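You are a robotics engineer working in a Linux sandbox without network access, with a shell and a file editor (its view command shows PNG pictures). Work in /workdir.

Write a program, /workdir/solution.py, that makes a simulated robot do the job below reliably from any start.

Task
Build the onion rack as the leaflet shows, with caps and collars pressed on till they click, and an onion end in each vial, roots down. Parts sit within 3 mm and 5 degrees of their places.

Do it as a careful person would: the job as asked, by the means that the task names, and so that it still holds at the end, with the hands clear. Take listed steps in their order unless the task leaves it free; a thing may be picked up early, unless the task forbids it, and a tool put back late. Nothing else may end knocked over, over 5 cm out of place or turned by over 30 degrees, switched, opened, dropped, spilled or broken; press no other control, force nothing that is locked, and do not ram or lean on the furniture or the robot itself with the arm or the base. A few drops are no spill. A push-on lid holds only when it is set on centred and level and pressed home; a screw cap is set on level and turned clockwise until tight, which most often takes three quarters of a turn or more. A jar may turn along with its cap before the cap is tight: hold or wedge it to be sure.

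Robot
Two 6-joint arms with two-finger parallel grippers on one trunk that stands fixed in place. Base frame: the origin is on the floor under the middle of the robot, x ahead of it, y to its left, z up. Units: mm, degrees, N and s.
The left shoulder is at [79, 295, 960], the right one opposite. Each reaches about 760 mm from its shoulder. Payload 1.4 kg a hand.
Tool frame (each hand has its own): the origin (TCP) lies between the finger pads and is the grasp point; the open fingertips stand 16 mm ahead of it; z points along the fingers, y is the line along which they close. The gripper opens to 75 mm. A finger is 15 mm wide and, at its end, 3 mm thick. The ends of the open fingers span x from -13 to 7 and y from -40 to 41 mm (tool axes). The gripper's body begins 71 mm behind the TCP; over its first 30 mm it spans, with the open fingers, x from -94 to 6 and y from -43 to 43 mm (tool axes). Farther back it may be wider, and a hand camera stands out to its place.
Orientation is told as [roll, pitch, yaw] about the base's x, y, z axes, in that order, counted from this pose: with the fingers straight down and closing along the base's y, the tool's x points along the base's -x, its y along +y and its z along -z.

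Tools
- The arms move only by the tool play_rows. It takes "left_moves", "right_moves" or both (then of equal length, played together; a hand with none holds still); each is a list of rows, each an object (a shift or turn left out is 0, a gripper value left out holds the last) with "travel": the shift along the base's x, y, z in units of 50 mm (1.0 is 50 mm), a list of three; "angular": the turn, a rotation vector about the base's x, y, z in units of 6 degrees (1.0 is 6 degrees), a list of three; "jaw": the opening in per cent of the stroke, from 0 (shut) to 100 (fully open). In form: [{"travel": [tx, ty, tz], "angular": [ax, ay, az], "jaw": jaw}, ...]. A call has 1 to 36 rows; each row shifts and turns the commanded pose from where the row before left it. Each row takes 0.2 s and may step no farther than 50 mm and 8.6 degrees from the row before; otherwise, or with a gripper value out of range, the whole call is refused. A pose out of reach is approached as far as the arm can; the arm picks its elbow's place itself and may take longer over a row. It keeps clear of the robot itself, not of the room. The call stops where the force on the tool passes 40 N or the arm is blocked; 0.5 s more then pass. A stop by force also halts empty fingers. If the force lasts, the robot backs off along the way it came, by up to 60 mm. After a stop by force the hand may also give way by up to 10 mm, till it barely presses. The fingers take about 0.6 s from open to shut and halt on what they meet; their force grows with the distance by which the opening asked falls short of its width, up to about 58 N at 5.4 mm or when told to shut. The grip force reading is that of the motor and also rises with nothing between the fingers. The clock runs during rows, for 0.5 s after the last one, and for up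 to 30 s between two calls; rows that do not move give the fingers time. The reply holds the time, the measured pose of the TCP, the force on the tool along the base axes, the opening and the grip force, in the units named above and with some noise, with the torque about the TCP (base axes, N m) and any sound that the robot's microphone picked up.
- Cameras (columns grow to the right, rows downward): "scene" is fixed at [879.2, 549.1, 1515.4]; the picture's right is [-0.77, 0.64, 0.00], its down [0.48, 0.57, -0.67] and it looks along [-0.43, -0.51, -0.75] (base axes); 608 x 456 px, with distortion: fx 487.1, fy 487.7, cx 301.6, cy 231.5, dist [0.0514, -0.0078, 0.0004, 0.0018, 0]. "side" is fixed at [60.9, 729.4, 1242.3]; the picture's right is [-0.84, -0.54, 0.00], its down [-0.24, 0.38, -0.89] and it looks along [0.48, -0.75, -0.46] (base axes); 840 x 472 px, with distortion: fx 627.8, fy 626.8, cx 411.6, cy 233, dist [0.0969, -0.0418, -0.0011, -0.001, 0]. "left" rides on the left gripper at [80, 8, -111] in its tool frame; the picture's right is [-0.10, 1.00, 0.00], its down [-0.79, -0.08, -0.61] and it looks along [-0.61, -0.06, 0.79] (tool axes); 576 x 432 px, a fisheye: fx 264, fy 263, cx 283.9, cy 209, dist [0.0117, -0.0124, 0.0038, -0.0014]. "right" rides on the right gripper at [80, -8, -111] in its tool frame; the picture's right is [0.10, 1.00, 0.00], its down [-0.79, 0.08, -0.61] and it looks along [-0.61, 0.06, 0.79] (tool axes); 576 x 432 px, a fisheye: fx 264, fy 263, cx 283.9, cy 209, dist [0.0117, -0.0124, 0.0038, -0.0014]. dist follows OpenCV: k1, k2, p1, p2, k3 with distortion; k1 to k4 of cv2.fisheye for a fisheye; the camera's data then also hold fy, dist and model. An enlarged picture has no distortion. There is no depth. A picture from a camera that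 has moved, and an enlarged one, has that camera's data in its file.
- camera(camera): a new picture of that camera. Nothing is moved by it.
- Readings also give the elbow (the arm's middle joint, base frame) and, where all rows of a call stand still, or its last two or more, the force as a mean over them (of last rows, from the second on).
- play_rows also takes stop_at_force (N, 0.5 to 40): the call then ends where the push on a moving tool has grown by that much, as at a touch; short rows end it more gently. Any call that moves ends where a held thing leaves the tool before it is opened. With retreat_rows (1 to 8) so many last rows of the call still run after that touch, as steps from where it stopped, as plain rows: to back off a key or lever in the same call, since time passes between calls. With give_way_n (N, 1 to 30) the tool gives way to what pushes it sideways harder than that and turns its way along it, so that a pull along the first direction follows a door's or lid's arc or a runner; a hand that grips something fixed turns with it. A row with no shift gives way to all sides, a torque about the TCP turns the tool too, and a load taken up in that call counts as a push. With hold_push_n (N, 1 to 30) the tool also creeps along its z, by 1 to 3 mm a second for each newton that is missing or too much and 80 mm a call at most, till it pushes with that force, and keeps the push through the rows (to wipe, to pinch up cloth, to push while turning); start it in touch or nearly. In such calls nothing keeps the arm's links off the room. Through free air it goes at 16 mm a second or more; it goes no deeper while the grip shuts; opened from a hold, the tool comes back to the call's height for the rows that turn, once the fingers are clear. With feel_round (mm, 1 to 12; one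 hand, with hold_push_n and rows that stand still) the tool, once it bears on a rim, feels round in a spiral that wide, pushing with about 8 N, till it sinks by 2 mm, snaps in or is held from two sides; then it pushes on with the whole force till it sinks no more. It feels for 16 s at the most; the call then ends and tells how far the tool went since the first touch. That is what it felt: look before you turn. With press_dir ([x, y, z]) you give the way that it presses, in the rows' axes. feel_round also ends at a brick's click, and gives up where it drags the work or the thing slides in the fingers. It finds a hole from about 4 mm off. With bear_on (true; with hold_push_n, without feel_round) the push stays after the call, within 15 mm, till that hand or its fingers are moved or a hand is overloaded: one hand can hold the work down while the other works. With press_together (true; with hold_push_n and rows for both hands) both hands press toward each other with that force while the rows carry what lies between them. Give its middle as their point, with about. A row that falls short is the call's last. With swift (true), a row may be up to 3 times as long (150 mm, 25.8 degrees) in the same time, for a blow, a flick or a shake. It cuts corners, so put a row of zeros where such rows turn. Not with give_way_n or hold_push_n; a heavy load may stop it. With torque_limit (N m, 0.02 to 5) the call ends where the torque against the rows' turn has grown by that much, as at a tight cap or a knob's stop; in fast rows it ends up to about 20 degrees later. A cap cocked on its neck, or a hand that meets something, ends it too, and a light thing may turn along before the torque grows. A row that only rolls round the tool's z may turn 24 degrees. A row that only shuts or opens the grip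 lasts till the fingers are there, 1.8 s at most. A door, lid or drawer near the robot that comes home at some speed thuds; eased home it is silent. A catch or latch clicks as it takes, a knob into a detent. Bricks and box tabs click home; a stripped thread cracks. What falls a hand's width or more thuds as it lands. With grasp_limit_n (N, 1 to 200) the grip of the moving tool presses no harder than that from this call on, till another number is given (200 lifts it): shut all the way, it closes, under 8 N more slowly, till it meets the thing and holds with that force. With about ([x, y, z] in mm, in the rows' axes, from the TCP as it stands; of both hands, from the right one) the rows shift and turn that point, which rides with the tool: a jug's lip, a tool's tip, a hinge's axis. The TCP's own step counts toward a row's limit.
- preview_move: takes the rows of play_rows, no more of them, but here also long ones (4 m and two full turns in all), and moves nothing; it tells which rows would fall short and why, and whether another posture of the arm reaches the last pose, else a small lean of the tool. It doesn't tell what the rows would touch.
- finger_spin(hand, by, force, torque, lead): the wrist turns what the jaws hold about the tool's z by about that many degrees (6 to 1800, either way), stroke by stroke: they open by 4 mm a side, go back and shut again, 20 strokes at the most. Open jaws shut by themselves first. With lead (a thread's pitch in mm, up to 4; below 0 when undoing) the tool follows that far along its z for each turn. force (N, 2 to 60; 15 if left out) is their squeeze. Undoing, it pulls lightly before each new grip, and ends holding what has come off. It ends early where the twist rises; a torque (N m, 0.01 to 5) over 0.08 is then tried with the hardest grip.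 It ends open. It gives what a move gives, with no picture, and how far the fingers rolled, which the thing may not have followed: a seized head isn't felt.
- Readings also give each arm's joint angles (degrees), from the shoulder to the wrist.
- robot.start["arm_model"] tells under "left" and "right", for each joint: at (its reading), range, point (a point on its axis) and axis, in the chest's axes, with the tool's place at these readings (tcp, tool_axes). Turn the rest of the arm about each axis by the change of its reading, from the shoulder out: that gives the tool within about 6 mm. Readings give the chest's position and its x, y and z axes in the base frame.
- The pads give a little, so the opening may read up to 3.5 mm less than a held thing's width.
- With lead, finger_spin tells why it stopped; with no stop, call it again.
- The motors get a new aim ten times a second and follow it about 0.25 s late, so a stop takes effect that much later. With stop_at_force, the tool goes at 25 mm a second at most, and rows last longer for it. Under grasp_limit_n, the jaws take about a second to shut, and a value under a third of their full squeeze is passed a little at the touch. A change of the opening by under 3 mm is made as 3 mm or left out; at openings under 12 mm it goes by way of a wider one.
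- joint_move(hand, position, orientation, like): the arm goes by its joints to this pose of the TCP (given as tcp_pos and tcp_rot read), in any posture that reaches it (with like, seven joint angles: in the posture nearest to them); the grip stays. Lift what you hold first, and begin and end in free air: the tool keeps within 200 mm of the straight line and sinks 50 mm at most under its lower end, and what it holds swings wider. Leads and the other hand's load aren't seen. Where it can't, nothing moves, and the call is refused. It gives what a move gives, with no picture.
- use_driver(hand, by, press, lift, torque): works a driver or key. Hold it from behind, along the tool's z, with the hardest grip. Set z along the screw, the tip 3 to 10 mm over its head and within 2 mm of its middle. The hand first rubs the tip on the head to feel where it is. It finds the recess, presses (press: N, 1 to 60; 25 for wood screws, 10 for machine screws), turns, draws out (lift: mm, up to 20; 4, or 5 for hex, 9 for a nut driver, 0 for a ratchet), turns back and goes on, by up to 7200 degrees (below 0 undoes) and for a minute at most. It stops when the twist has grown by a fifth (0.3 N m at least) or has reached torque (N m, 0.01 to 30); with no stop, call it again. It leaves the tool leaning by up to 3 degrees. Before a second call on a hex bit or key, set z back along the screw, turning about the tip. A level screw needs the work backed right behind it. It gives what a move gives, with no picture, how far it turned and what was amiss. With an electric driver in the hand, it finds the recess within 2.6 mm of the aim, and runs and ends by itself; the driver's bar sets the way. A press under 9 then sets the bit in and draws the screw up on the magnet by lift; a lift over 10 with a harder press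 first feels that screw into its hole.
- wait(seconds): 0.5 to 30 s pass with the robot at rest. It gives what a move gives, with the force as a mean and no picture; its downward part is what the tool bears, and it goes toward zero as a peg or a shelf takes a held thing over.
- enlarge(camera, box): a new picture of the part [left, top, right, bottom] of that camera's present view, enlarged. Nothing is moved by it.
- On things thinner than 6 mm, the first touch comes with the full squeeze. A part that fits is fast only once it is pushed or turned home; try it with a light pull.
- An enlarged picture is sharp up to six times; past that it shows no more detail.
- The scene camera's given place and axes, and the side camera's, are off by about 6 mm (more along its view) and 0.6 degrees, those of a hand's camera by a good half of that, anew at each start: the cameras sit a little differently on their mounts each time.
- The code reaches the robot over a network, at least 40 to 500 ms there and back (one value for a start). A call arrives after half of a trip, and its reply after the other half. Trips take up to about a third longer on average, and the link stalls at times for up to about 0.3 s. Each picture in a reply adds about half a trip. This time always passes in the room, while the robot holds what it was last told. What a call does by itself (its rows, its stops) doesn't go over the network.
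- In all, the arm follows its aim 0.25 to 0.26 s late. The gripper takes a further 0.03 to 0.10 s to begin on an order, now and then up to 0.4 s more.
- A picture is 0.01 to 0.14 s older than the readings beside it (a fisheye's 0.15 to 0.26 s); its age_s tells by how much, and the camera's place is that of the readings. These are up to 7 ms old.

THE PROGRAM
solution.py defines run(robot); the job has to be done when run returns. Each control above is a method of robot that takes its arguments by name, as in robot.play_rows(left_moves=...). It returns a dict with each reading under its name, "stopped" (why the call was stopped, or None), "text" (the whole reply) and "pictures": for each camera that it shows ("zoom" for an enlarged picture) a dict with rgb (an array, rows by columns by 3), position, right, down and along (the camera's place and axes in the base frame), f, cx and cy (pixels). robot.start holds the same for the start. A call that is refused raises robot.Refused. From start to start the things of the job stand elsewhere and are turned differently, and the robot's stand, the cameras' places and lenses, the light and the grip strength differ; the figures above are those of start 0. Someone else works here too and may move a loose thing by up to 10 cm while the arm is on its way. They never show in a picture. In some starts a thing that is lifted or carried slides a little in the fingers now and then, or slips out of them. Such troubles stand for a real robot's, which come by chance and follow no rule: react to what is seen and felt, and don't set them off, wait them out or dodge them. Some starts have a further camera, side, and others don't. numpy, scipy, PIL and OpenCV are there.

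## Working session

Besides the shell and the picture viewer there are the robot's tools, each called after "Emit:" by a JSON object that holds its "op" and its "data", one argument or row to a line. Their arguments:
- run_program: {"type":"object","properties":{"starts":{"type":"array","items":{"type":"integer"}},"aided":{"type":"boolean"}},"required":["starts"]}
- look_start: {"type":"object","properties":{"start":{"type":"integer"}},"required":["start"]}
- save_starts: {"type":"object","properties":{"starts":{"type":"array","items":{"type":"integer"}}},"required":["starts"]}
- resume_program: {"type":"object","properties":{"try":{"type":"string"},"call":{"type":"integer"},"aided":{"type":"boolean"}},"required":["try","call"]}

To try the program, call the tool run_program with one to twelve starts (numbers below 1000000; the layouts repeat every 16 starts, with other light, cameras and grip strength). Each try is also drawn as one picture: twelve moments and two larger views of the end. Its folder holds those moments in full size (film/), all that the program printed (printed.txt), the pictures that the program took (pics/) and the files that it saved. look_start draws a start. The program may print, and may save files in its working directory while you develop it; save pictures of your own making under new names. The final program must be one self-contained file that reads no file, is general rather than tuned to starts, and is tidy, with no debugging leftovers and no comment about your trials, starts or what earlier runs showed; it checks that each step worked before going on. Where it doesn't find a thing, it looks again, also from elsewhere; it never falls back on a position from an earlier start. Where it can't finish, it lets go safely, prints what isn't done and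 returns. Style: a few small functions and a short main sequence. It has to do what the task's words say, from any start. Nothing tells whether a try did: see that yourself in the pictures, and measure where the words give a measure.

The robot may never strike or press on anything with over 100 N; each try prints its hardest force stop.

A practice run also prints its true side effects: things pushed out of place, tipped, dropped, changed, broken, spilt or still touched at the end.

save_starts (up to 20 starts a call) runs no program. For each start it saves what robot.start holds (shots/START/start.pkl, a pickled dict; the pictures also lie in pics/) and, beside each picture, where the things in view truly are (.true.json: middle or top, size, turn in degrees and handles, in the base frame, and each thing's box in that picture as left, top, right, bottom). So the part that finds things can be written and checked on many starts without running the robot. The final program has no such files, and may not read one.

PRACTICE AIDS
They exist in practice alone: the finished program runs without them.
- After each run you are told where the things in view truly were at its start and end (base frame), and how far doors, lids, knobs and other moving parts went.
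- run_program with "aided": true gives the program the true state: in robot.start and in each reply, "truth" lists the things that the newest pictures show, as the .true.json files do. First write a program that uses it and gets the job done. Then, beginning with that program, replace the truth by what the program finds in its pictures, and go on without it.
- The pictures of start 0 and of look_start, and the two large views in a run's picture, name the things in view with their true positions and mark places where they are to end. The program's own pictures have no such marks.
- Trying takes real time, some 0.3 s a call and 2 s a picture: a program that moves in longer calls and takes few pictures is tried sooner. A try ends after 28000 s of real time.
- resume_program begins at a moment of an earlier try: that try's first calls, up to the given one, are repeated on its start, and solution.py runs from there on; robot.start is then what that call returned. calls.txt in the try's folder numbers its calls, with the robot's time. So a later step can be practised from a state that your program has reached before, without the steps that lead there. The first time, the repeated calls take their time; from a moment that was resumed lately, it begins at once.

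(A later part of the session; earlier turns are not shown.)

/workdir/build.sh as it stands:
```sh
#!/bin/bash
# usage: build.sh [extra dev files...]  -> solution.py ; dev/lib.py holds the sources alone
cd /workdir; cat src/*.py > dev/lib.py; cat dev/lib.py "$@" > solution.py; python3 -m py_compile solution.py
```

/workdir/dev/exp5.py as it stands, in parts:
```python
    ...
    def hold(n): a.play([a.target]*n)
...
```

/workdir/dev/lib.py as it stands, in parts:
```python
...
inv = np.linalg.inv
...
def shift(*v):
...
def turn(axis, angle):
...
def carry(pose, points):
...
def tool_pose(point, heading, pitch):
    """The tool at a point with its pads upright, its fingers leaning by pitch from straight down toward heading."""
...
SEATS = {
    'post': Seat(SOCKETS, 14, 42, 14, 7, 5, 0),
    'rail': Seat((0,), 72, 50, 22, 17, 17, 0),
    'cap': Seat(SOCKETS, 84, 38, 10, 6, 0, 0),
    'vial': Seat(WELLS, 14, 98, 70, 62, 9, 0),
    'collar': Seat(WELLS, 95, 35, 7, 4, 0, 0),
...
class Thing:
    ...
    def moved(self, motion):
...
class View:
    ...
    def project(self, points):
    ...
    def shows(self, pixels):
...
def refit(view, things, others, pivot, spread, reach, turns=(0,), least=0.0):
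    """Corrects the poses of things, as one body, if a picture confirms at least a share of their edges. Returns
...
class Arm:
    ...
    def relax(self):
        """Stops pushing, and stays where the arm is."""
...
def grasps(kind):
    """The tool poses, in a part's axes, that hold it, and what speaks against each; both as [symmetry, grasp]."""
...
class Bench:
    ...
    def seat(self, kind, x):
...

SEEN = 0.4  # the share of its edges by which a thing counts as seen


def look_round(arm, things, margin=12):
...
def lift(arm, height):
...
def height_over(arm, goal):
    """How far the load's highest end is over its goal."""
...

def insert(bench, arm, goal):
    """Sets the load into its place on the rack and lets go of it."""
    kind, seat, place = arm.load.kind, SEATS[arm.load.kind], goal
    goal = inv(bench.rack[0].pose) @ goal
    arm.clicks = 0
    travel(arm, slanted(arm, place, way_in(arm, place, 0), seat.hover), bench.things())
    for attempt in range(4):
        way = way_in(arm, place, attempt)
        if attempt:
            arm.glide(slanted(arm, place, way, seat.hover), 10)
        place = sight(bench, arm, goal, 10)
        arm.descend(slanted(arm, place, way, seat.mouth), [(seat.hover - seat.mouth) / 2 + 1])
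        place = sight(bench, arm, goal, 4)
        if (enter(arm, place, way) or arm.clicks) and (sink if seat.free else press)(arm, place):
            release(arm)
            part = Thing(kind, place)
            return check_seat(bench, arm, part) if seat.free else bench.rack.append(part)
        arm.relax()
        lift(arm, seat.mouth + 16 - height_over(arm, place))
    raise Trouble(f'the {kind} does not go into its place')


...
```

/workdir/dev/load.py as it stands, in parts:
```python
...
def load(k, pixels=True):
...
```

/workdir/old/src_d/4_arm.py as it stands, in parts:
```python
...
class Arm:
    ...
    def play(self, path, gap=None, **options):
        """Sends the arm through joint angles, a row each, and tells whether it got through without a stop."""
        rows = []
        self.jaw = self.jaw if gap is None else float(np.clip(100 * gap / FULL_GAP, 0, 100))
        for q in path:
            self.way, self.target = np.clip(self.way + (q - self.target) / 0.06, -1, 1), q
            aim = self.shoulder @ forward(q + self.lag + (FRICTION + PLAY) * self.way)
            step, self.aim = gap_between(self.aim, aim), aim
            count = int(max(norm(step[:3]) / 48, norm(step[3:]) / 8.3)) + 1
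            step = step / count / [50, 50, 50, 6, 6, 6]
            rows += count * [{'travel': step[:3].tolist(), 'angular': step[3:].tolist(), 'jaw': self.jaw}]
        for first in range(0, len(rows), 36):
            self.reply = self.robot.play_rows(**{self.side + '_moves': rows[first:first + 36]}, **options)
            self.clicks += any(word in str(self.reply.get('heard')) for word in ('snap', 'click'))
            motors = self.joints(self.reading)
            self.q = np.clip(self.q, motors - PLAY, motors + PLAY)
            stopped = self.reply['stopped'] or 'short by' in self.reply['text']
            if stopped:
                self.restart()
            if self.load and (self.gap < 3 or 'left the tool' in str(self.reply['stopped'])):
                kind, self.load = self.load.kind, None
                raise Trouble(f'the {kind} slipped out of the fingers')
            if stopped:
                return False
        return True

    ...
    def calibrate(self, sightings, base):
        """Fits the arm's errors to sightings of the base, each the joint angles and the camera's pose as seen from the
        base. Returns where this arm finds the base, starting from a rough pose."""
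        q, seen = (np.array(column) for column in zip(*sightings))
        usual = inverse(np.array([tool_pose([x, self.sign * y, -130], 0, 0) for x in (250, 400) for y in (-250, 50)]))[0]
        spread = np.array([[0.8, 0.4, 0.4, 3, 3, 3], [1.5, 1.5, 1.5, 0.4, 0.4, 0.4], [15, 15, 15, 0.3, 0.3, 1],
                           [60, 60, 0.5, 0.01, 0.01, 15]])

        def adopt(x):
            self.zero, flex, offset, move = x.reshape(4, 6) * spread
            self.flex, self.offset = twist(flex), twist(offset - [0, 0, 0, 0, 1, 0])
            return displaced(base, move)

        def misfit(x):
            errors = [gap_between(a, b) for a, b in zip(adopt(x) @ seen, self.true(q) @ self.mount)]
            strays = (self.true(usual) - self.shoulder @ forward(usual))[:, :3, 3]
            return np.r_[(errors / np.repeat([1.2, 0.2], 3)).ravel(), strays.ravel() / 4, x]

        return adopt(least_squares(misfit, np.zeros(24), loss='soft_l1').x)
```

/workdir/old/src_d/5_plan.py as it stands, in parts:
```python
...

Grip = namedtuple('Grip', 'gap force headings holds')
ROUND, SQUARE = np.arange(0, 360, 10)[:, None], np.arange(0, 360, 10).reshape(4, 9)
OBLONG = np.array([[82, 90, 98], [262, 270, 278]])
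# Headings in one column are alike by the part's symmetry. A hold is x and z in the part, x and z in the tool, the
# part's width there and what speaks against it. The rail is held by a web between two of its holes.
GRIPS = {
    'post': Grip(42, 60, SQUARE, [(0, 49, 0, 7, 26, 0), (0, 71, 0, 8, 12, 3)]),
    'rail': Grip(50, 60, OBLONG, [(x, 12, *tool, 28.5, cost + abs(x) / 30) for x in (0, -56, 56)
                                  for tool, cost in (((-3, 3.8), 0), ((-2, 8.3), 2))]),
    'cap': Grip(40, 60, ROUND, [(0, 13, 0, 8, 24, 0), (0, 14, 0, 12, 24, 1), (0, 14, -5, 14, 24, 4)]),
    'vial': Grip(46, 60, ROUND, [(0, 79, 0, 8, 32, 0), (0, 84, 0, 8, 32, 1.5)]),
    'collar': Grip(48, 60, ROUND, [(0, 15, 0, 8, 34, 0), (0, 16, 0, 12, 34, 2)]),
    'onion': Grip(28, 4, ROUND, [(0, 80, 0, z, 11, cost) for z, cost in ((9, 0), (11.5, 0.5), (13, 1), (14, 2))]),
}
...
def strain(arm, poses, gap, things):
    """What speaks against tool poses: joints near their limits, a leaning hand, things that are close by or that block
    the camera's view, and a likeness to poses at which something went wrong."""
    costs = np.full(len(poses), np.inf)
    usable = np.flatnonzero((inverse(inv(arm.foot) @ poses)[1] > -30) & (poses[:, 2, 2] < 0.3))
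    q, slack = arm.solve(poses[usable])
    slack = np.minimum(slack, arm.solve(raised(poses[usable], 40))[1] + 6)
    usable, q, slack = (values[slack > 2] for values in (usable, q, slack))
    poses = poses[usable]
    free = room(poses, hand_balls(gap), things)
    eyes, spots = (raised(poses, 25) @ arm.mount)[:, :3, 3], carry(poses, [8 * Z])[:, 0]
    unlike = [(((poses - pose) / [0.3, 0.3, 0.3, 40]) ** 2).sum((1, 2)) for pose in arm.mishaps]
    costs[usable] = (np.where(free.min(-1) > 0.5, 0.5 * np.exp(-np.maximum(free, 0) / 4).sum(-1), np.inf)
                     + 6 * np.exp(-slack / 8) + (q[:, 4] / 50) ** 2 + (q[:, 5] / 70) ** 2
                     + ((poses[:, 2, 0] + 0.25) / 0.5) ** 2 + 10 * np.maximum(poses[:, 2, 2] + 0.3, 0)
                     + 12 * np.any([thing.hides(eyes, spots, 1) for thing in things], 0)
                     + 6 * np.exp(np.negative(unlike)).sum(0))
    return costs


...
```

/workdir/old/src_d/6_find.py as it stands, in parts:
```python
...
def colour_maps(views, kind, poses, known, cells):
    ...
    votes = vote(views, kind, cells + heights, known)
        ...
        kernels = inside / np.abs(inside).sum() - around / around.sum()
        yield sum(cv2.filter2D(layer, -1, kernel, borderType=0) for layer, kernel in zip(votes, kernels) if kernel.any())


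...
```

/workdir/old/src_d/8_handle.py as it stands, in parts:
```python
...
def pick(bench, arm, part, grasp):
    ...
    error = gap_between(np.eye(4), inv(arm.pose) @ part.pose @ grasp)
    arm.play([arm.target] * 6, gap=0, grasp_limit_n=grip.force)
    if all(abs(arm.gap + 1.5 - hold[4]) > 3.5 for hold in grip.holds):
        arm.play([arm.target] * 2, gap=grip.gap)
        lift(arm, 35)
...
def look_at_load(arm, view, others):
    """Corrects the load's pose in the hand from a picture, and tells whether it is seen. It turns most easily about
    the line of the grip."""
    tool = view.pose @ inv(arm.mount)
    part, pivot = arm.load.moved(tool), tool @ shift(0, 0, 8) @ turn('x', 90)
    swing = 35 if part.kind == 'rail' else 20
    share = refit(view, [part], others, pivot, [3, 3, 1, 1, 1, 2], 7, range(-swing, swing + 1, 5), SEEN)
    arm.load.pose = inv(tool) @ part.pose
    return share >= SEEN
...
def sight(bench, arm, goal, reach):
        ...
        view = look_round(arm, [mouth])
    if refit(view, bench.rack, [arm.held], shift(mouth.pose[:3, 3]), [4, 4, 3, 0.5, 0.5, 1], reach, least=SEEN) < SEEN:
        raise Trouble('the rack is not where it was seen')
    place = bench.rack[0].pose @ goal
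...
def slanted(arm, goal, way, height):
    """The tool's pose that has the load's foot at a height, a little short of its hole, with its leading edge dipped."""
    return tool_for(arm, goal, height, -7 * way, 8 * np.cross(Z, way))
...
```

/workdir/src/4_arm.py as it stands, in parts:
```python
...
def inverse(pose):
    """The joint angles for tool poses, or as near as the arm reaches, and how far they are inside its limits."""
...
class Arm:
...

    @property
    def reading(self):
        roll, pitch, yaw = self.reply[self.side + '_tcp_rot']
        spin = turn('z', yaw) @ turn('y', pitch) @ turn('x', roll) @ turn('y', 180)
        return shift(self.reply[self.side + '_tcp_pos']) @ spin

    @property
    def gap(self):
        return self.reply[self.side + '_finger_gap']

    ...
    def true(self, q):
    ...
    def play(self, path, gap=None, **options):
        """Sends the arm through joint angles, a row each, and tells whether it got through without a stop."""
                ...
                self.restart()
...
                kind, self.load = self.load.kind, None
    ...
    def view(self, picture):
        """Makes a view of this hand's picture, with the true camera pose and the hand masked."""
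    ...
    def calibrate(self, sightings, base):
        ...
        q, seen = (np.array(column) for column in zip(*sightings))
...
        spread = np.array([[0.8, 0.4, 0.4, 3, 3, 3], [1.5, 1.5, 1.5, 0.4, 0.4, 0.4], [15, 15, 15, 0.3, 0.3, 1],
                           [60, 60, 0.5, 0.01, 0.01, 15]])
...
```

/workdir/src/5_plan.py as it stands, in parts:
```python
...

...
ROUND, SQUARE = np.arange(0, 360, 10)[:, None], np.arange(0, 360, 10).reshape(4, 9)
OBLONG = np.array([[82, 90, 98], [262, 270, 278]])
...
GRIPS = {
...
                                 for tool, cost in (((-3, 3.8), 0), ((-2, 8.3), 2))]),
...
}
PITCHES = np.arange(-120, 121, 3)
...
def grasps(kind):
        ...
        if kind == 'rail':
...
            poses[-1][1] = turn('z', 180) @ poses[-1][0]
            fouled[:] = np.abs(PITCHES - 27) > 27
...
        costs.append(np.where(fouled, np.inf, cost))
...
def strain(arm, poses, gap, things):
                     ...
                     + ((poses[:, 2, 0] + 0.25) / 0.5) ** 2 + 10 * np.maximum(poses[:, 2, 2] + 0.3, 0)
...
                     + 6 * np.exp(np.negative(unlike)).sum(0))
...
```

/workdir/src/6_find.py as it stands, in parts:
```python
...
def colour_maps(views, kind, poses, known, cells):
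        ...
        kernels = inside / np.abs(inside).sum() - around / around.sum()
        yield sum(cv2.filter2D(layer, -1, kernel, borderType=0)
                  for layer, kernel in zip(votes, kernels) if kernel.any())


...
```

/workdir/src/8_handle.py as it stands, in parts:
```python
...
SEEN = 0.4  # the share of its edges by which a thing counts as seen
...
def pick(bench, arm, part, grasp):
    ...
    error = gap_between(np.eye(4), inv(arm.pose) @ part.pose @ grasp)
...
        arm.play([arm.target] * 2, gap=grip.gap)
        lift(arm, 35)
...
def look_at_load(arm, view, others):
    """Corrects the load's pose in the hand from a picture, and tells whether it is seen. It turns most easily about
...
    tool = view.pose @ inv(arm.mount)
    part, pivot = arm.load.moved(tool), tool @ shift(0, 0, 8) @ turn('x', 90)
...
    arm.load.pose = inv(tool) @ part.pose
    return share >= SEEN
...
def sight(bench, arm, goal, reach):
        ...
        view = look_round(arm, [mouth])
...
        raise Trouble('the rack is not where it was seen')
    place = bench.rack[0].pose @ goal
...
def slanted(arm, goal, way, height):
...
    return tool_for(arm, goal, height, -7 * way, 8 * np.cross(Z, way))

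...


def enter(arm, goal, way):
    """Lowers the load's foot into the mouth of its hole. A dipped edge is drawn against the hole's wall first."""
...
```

```bash
cd /workdir && diff -r src old/src_d && echo same && python3 - <<'EOF'
import re
def sub(f, a, b, n=1):
    s=open('src/'+f).read(); assert s.count(a)==n, (f, a, s.count(a)); open('src/'+f,'w').write(s.replace(a,b))

# arm: grip test, long line
sub('4_arm.py', '''    @property
    def pose(self):
        return self.true(self.q)
''', '''    @property
    def grips(self):
        """Whether there is something between the fingers."""
        return self.gap > 3 and self.reply[self.side + '_grip_force'] > 3

    @property
    def pose(self):
        return self.true(self.q)
''')
sub('4_arm.py', "if self.load and (self.gap < 3 or 'left the tool' in str(self.reply['stopped'])):",
    "if self.load and (not self.grips or 'left the tool' in str(self.reply['stopped'])):")
sub('4_arm.py', '''        usual = inverse(np.array([tool_pose([x, self.sign * y, -130], 0, 0) for x in (250, 400) for y in (-250, 50)]))[0]
''', '''        usual = inverse(tool_pose([(x, self.sign * y, -130) for x in (250, 400) for y in (-250, 50)], 0, 0))[0]
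''')

# plan
sub('5_plan.py', "Grip = namedtuple('Grip', 'gap force headings holds')", "Grip = namedtuple('Grip', 'gap shut headings holds')")
sub('5_plan.py', '''# Headings in one column are alike by the part's symmetry. A hold is x and z in the part, x and z in the tool, the
# part's width there and what speaks against it. The rail is held by a web between two of its holes.
''', '''# The fingers close from gap to shut: all the way on hard parts, only a little under its width on an onion. Headings in
# one column are alike by the part's symmetry. A hold is x and z in the part, x and z in the tool, the part's width
# there and what speaks against it. The rail is held by a web between two of its holes.
''')
sub('5_plan.py', "Grip(42, 60,", "Grip(42, 0,"); sub('5_plan.py', "Grip(40, 60,", "Grip(40, 0,")
sub('5_plan.py', "Grip(46, 60,", "Grip(46, 0,"); sub('5_plan.py', "Grip(48, 60,", "Grip(48, 0,"); sub('5_plan.py', "Grip(28, 4,", "Grip(28, 9,")
sub('5_plan.py', '''    'rail': Grip(50, 60, OBLONG, [(x, 12, *tool, 28.5, cost + abs(x) / 30) for x in (0, -56, 56)
                                  for tool, cost in''', '''    'rail': Grip(50, 0, OBLONG, [(x, 12, *tool, 28.5, cost + abs(x) / 30) for x in (0, -56, 56)
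                                 for tool, cost in''')
sub('5_plan.py', '''            poses[-1][1] = turn('z', 180) @ poses[-1][0]
            fouled[:] = np.abs(PITCHES - 27) > 27
            cost = cost + (np.maximum(PITCHES - 24, 0) / 8) ** 2 + 4''', '''            slant = np.maximum(PITCHES - 24, 0) / 8
            poses[-1][0] = shift(np.outer(-1 - 0.9 * slant, Y)) @ poses[-1][0]
            poses[-1][1] = turn('z', 180) @ poses[-1][0]
            fouled[:] = np.abs(PITCHES - 27) > 27
            cost = cost + slant ** 2 + 4''')
sub('5_plan.py', "+ 12 * np.any([thing.hides", "+ 30 * np.any([thing.hides")

# find
sub('6_find.py', '''        yield sum(cv2.filter2D(layer, -1, kernel, borderType=0) for layer, kernel in zip(votes, kernels) if kernel.any())
''', '''        yield sum(cv2.filter2D(layer, -1, kernel, borderType=0)
                  for layer, kernel in zip(votes, kernels) if kernel.any())
''')

# handle
sub('8_handle.py', '''    arm.play([arm.target] * 6, gap=0, grasp_limit_n=grip.force)
    if all(abs(arm.gap + 1.5 - hold[4]) > 3.5 for hold in grip.holds):
''', '''    arm.play([arm.target] * 6, gap=grip.shut, grasp_limit_n=200 if grip.shut else 60)
    if not arm.grips or all(abs(arm.gap + 1.5 - hold[4]) > 3.5 for hold in grip.holds):
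''')
sub('8_handle.py', '''    the line of the grip."""
    tool = view.pose @ inv(arm.mount)
    part, pivot = arm.load.moved(tool), tool @ shift(0, 0, 8) @ turn('x', 90)
    swing = 35 if part.kind == 'rail' else 20
    share = refit(view, [part], others, pivot, [3, 3, 1, 1, 1, 2], 7, range(-swing, swing + 1, 5), SEEN)
''', '''    the line of the grip, but a slim onion does not show that to the camera."""
    tool = view.pose @ inv(arm.mount)
    part, pivot = arm.load.moved(tool), tool @ shift(0, 0, 8) @ turn('x', 90)
    swing = {'rail': 35, 'onion': 0}.get(part.kind, 20)
    spread = [3, 3, 1, 1, 1, 2] if swing else [3, 0.5, 1, 1, 1, 0.2]
    share = refit(view, [part], others, pivot, spread, 7, range(-swing, swing + 1, 5), SEEN)
''')
sub('8_handle.py', '''    if refit(view, bench.rack, [arm.held], shift(mouth.pose[:3, 3]), [4, 4, 3, 0.5, 0.5, 1], reach, least=SEEN) < SEEN:
        raise''', '''    share = refit(view, bench.rack, [arm.held], shift(mouth.pose[:3, 3]), [4, 4, 3, 0.5, 0.5, 1], reach, least=SEEN)
    if share < SEEN and (kind != 'onion' or view.shows(view.project(mouth.skin)).mean() > 0.7):
        raise''')
sub('8_handle.py', '''    """The tool's pose that has the load's foot at a height, a little short of its hole, with its leading edge dipped."""''',
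 '''    """The tool's pose that has the load's foot at a height, a little short of its hole, its leading edge dipped."""''')
sub('8_handle.py', '''def enter(arm, goal, way):''', '''def allowance(arm, attempt):
    """A shift of an onion's aim along the camera's line of sight, where its roots cannot be told so well."""
    sideways = np.cross(arm.pose[:3, 1], Z)
    return shift((0, -7, 6, -13)[attempt] * sideways * (arm.load.kind == 'onion'))


def enter(arm, goal, way):''')
EOF
grep -n "def insert" -A22 src/8_handle.py | tail -15; cd dev; export OMP_NUM_THREADS=1 OPENBLAS_NUM_THREADS=1; python3 summ.py 019 | grep -E "==|onion" | cut -c1-230
```

```text
same
211-    travel(arm, slanted(arm, place, way_in(arm, place, 0), seat.hover), bench.things())
212-    for attempt in range(4):
213-        way = way_in(arm, place, attempt)
214-        if attempt:
215-            arm.glide(slanted(arm, place, way, seat.hover), 10)
216-        place = sight(bench, arm, goal, 10)
217-        arm.descend(slanted(arm, place, way, seat.mouth), [(seat.hover - seat.mouth) / 2 + 1])
218-        place = sight(bench, arm, goal, 4)
219-        if (enter(arm, place, way) or arm.clicks) and (sink if seat.free else press)(arm, place):
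220-            release(arm)
221-            part = Thing(kind, place)
222-            return check_seat(bench, arm, part) if seat.free else bench.rack.append(part)
223-        arm.relax()
224-        lift(arm, seat.mouth + 16 - height_over(arm, place))
225-    raise Trouble(f'the {kind} does not go into its place')
== start40
354 onion r p-15>75 pk.86 g9 s.80/.64(-2,-2,1;9) E!92.6 s.79/.65(-3,-2,1;11) E!93.5 s.80/.66(-2,-1,1;10) E!93.6 s.83/.66(-2,-1,-0;10) E!95.0 !406:the_onion_does_not_go_into_its_pla down(-0,1,0;91)
535 onion r p-18>72 pk.85 g9 s.74/.68(-1,-0,2;10) E!93.2 s.81/.72(-1,0,1;6) E!92.6 s.81/.72(-2,-1,1;4) E!93.3 s.76/.73(-3,-0,1;5) E!94.2 !587:the_onion_does_not_go_into_its_pla down(-2,0,0;91)
637 onion r p-18>72 pk.88 g10 s.85/.62(-1,-0,1;4) E!89.1 s.83/.61(0,-1,-1;4) E S ok.87
== start41
317 onion r p-9>81 pk.85 g10 s.78/.66(-4,-3,3;7) E!91.7 s.81/.67(-4,-3,3;9) E!92.0 s.83/.80(-5,-6,0;3) E S ok.84
383 onion r p-6>84 pk.84 g10 !394:the_rack_is_not_where_it_was_seen s.82/.00(-3,-2,2;1) down(0,1,0;91)
444 onion r p-6>84 pk.85 g10 s.69/.64(-2,-8,3;7) E!91.0 s.73/.62(-2,-9,4;14) E S!47.3 !480:the_onion_cannot_be_put_in_as_it_n s.54/.58(-3,-9,14;31) down(-2,8,-0;91)
552 onion r p-9>81 !554:the_onion_is_not_where_it_was_seen
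596 onion r p-18>72 pk.81 g9 s.77/.60(-1,1,1;2) E!93.5 s.78/.66(-2,0,2;6) E S ok.82
== start42
423 onion r p-15>75 pk.85 g12 !432:the_onion_slipped_out_of_the_finge
496 onion r p-12>78 !505:the_fingers_did_not_close_properly
== start43
314 onion r p-9>81 pk.80 g10 s.70/.58(-3,-5,2;6) E!93.0 s.77/.56(-3,-3,-1;7) E!94.3 s.81/.63(-2,-1,1;7) E!93.6 s.85/.68(-2,-1,-0;5) E S ok.94
369 onion r p-9>81 pk.79 g9 s.83/.57(-2,-2,0;5) E!94.1 s.85/.56(-3,-2,-0;5) E S ok.85
402 onion r p-9>81 pk.81 g10 !411:stopped_in_row_6_(right_hand):_the !411:the_onion_slipped_out_of_the_finge
475 onion r p-9>81 !484:the_fingers_did_not_close_properly
514 onion r p-6>84 !523:the_fingers_did_not_close_properly
== start44
385 onion r p-12>78 pk.85 g10 s.75/.62(-1,-3,3;10) E!89.1 s.80/.63(-3,-3,0;4) E!90.2 s.86/.63(-6,-3,-0;4) E S ok.88
473 onion r p-9>81 pk.89 g10 s.84/.58(-2,-4,1;8) E!92.5 s.88/.59(-2,-4,1;7) E!93.5 s.91/.58(0,-5,-0;5) E!94.5 s.90/.60(-0,-3,-0;3) E S ok.97
== start45
394 onion l p-18>72 !397:the_onion_is_not_where_it_was_seen
479 onion l p-12>78 pk.76 g9 s.85/.65(-2,3,1;5) E!94.0 s.84/.62(-1,2,0;6) E!93.7 s.90/.71(-1,2,-0;4) E!94.5 s.89/.62(-2,4,0;4) E!94.7 !532:the_onion_does_not_go_into_its_pla down(2,-1,0;91)
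570 onion l p-18>72 pk.80 g9 s.91/.55(1,1,2;6) E!92.8 s.87/.55(0,3,2;7) E!92.1 s.87/.50(2,2,2;7) E!93.0 s.87/.54(1,2,2;7) E!92.8 !622:the_onion_does_not_go_into_its_pla down(1,-1,0;91)
712 onion l p-12>78 pk.76 g9 s.71/.55(0,0,-0;7) E!90.8 s.74/.67(-2,2,0;5) E!94.2 s.69/.64(0,2,-0;5) E!94.2 s.75/.63(1,2,-1;5) E S ok.88
== start46
== start47
368 onion r p-0>90 pk.80 g10 s.91/.67(-2,1,-1;4) E!89.7 !390:the_onion_cannot_be_put_in_as_it_n s.80/.60(-2,1,-2;15) down(-3,-1,2;91)
428 onion r p-15>75 pk.75 g9 s.76/.59(-2,0,2;4) E!93.2 s.79/.57(-2,0,2;5) E!93.4 s.81/.62(-1,1,1;5) E S ok.87
489 onion l p-18>72 pk.78 g9 s.79/.60(-1,-0,1;4) E!93.1 s.79/.60(-2,1,1;5) E!93.4 s.81/.62(-1,-0,0;6) E S ok.87
```

```bash
cd /workdir && python3 - <<'EOF'
def sub(f, a, b, n=1):
    s=open('src/'+f).read(); assert s.count(a)==n, (f, a, s.count(a)); open('src/'+f,'w').write(s.replace(a,b))
sub('8_handle.py', '''def allowance(arm, attempt):
    """A shift of an onion's aim along the camera's line of sight, where its roots cannot be told so well."""
    sideways = np.cross(arm.pose[:3, 1], Z)
    return shift((0, -7, 6, -13)[attempt] * sideways * (arm.load.kind == 'onion'))


''', '')
sub('8_handle.py', '''SEEN = 0.4  # the share of its edges by which a thing counts as seen
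''', '''SEEN = 0.4  # the share of its edges by which a thing counts as seen
GRIP_LINE = shift(0, 0, 8) @ turn('x', 90)  # in tool axes, with its z through both pads
''')
sub('8_handle.py', '''    part, pivot = arm.load.moved(tool), tool @ shift(0, 0, 8) @ turn('x', 90)
''', '''    part = arm.load.moved(tool)
''')
sub('8_handle.py', "share = refit(view, [part], others, pivot, spread, 7,", "share = refit(view, [part], others, tool @ GRIP_LINE, spread, 7,")
sub('8_handle.py', '''def insert(bench, arm, goal):''', '''def back_off(arm, goal, attempt):
    """Lifts the load out after a miss. An onion may have turned in the fingers unseen: one way, or else the other."""
    arm.relax()
    lift(arm, SEATS[arm.load.kind].mouth + 16 - height_over(arm, goal))
    if arm.load.kind == 'onion':
        arm.load = arm.load.moved(GRIP_LINE @ turn('z', (5, -9, 14, -10)[attempt]) @ inv(GRIP_LINE))


def insert(bench, arm, goal):''')
sub('8_handle.py', '''        arm.relax()
        lift(arm, seat.mouth + 16 - height_over(arm, place))
''', '''        back_off(arm, place, attempt)
''')
EOF
./build.sh dev/logger.py dev/hooks.py && cd dev && python3 - <<'EOF'
from lib import *
np.set_printoptions(precision=1, suppress=True)
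p=np.array([[80,0,9.]])
print(carry(GRIP_LINE @ turn('z', 5) @ inv(GRIP_LINE), p))
P,C=grasps('rail'); print(P.shape, P[0,81+55,:3,3], P[1,81+55,:3,3], P[0,81+55,:3,2], C[0,81+55], P[0,81+40,:3,3])
print(inverse(tool_pose([(x, y, -130) for x in (250, 400) for y in (-250, 50)], 0, 0))[0])
EOF
awk 'length>120{print FILENAME": "FNR}' ../src/*.py; diff ../old/src_d/5_plan.py ../src/5_plan.py | head -50
```

```text
[[79.6  0.  16. ]]
(2, 1458, 4, 4) [ -1.  -10.6  16.5] [ 1.  10.6 16.5] [ 0.1  0.7 -0.7] 12.890625 [-0.3 -3.  20.3]
[[-40.4  32.2  98.3  49.6   0.  -40.4]
 [  9.7  15.6 122.9  41.4  -0.    9.7]
 [-29.4  64.   40.9  75.    0.  -29.4]
 [  6.4  44.9  76.5  58.6  -0.    6.4]]
5c5
< Grip = namedtuple('Grip', 'gap force headings holds')
---
> Grip = namedtuple('Grip', 'gap shut headings holds')
8,9c8,10
< # Headings in one column are alike by the part's symmetry. A hold is x and z in the part, x and z in the tool, the
< # part's width there and what speaks against it. The rail is held by a web between two of its holes.
---
> # The fingers close from gap to shut: all the way on hard parts, only a little under its width on an onion. Headings in
> # one column are alike by the part's symmetry. A hold is x and z in the part, x and z in the tool, the part's width
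> # there and what speaks against it. The rail is held by a web between two of its holes.
11,17c12,18
<     'post': Grip(42, 60, SQUARE, [(0, 49, 0, 7, 26, 0), (0, 71, 0, 8, 12, 3)]),
<     'rail': Grip(50, 60, OBLONG, [(x, 12, *tool, 28.5, cost + abs(x) / 30) for x in (0, -56, 56)
<                                   for tool, cost in (((-3, 3.8), 0), ((-2, 8.3), 2))]),
<     'cap': Grip(40, 60, ROUND, [(0, 13, 0, 8, 24, 0), (0, 14, 0, 12, 24, 1), (0, 14, -5, 14, 24, 4)]),
<     'vial': Grip(46, 60, ROUND, [(0, 79, 0, 8, 32, 0), (0, 84, 0, 8, 32, 1.5)]),
<     'collar': Grip(48, 60, ROUND, [(0, 15, 0, 8, 34, 0), (0, 16, 0, 12, 34, 2)]),
<     'onion': Grip(28, 4, ROUND, [(0, 80, 0, z, 11, cost) for z, cost in ((9, 0), (11.5, 0.5), (13, 1), (14, 2))]),
---
>     'post': Grip(42, 0, SQUARE, [(0, 49, 0, 7, 26, 0), (0, 71, 0, 8, 12, 3)]),
>     'rail': Grip(50, 0, OBLONG, [(x, 12, *tool, 28.5, cost + abs(x) / 30) for x in (0, -56, 56)
>                                  for tool, cost in (((-3, 3.8), 0), ((-2, 8.3), 2))]),
>     'cap': Grip(40, 0, ROUND, [(0, 13, 0, 8, 24, 0), (0, 14, 0, 12, 24, 1), (0, 14, -5, 14, 24, 4)]),
>     'vial': Grip(46, 0, ROUND, [(0, 79, 0, 8, 32, 0), (0, 84, 0, 8, 32, 1.5)]),
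>     'collar': Grip(48, 0, ROUND, [(0, 15, 0, 8, 34, 0), (0, 16, 0, 12, 34, 2)]),
>     'onion': Grip(28, 9, ROUND, [(0, 80, 0, z, 11, cost) for z, cost in ((9, 0), (11.5, 0.5), (13, 1), (14, 2))]),
50a52,53
>             slant = np.maximum(PITCHES - 24, 0) / 8
>             poses[-1][0] = shift(np.outer(-1 - 0.9 * slant, Y)) @ poses[-1][0]
53c56
<             cost = cost + (np.maximum(PITCHES - 24, 0) / 8) ** 2 + 4 * (grip.headings[..., None] % 90 > 0)
---
>             cost = cost + slant ** 2 + 4 * (grip.headings[..., None] % 90 > 0)
74c77
<                      + 12 * np.any([thing.hides(eyes, spots, 1) for thing in things], 0)
---
>                      + 30 * np.any([thing.hides(eyes, spots, 1) for thing in things], 0)
```

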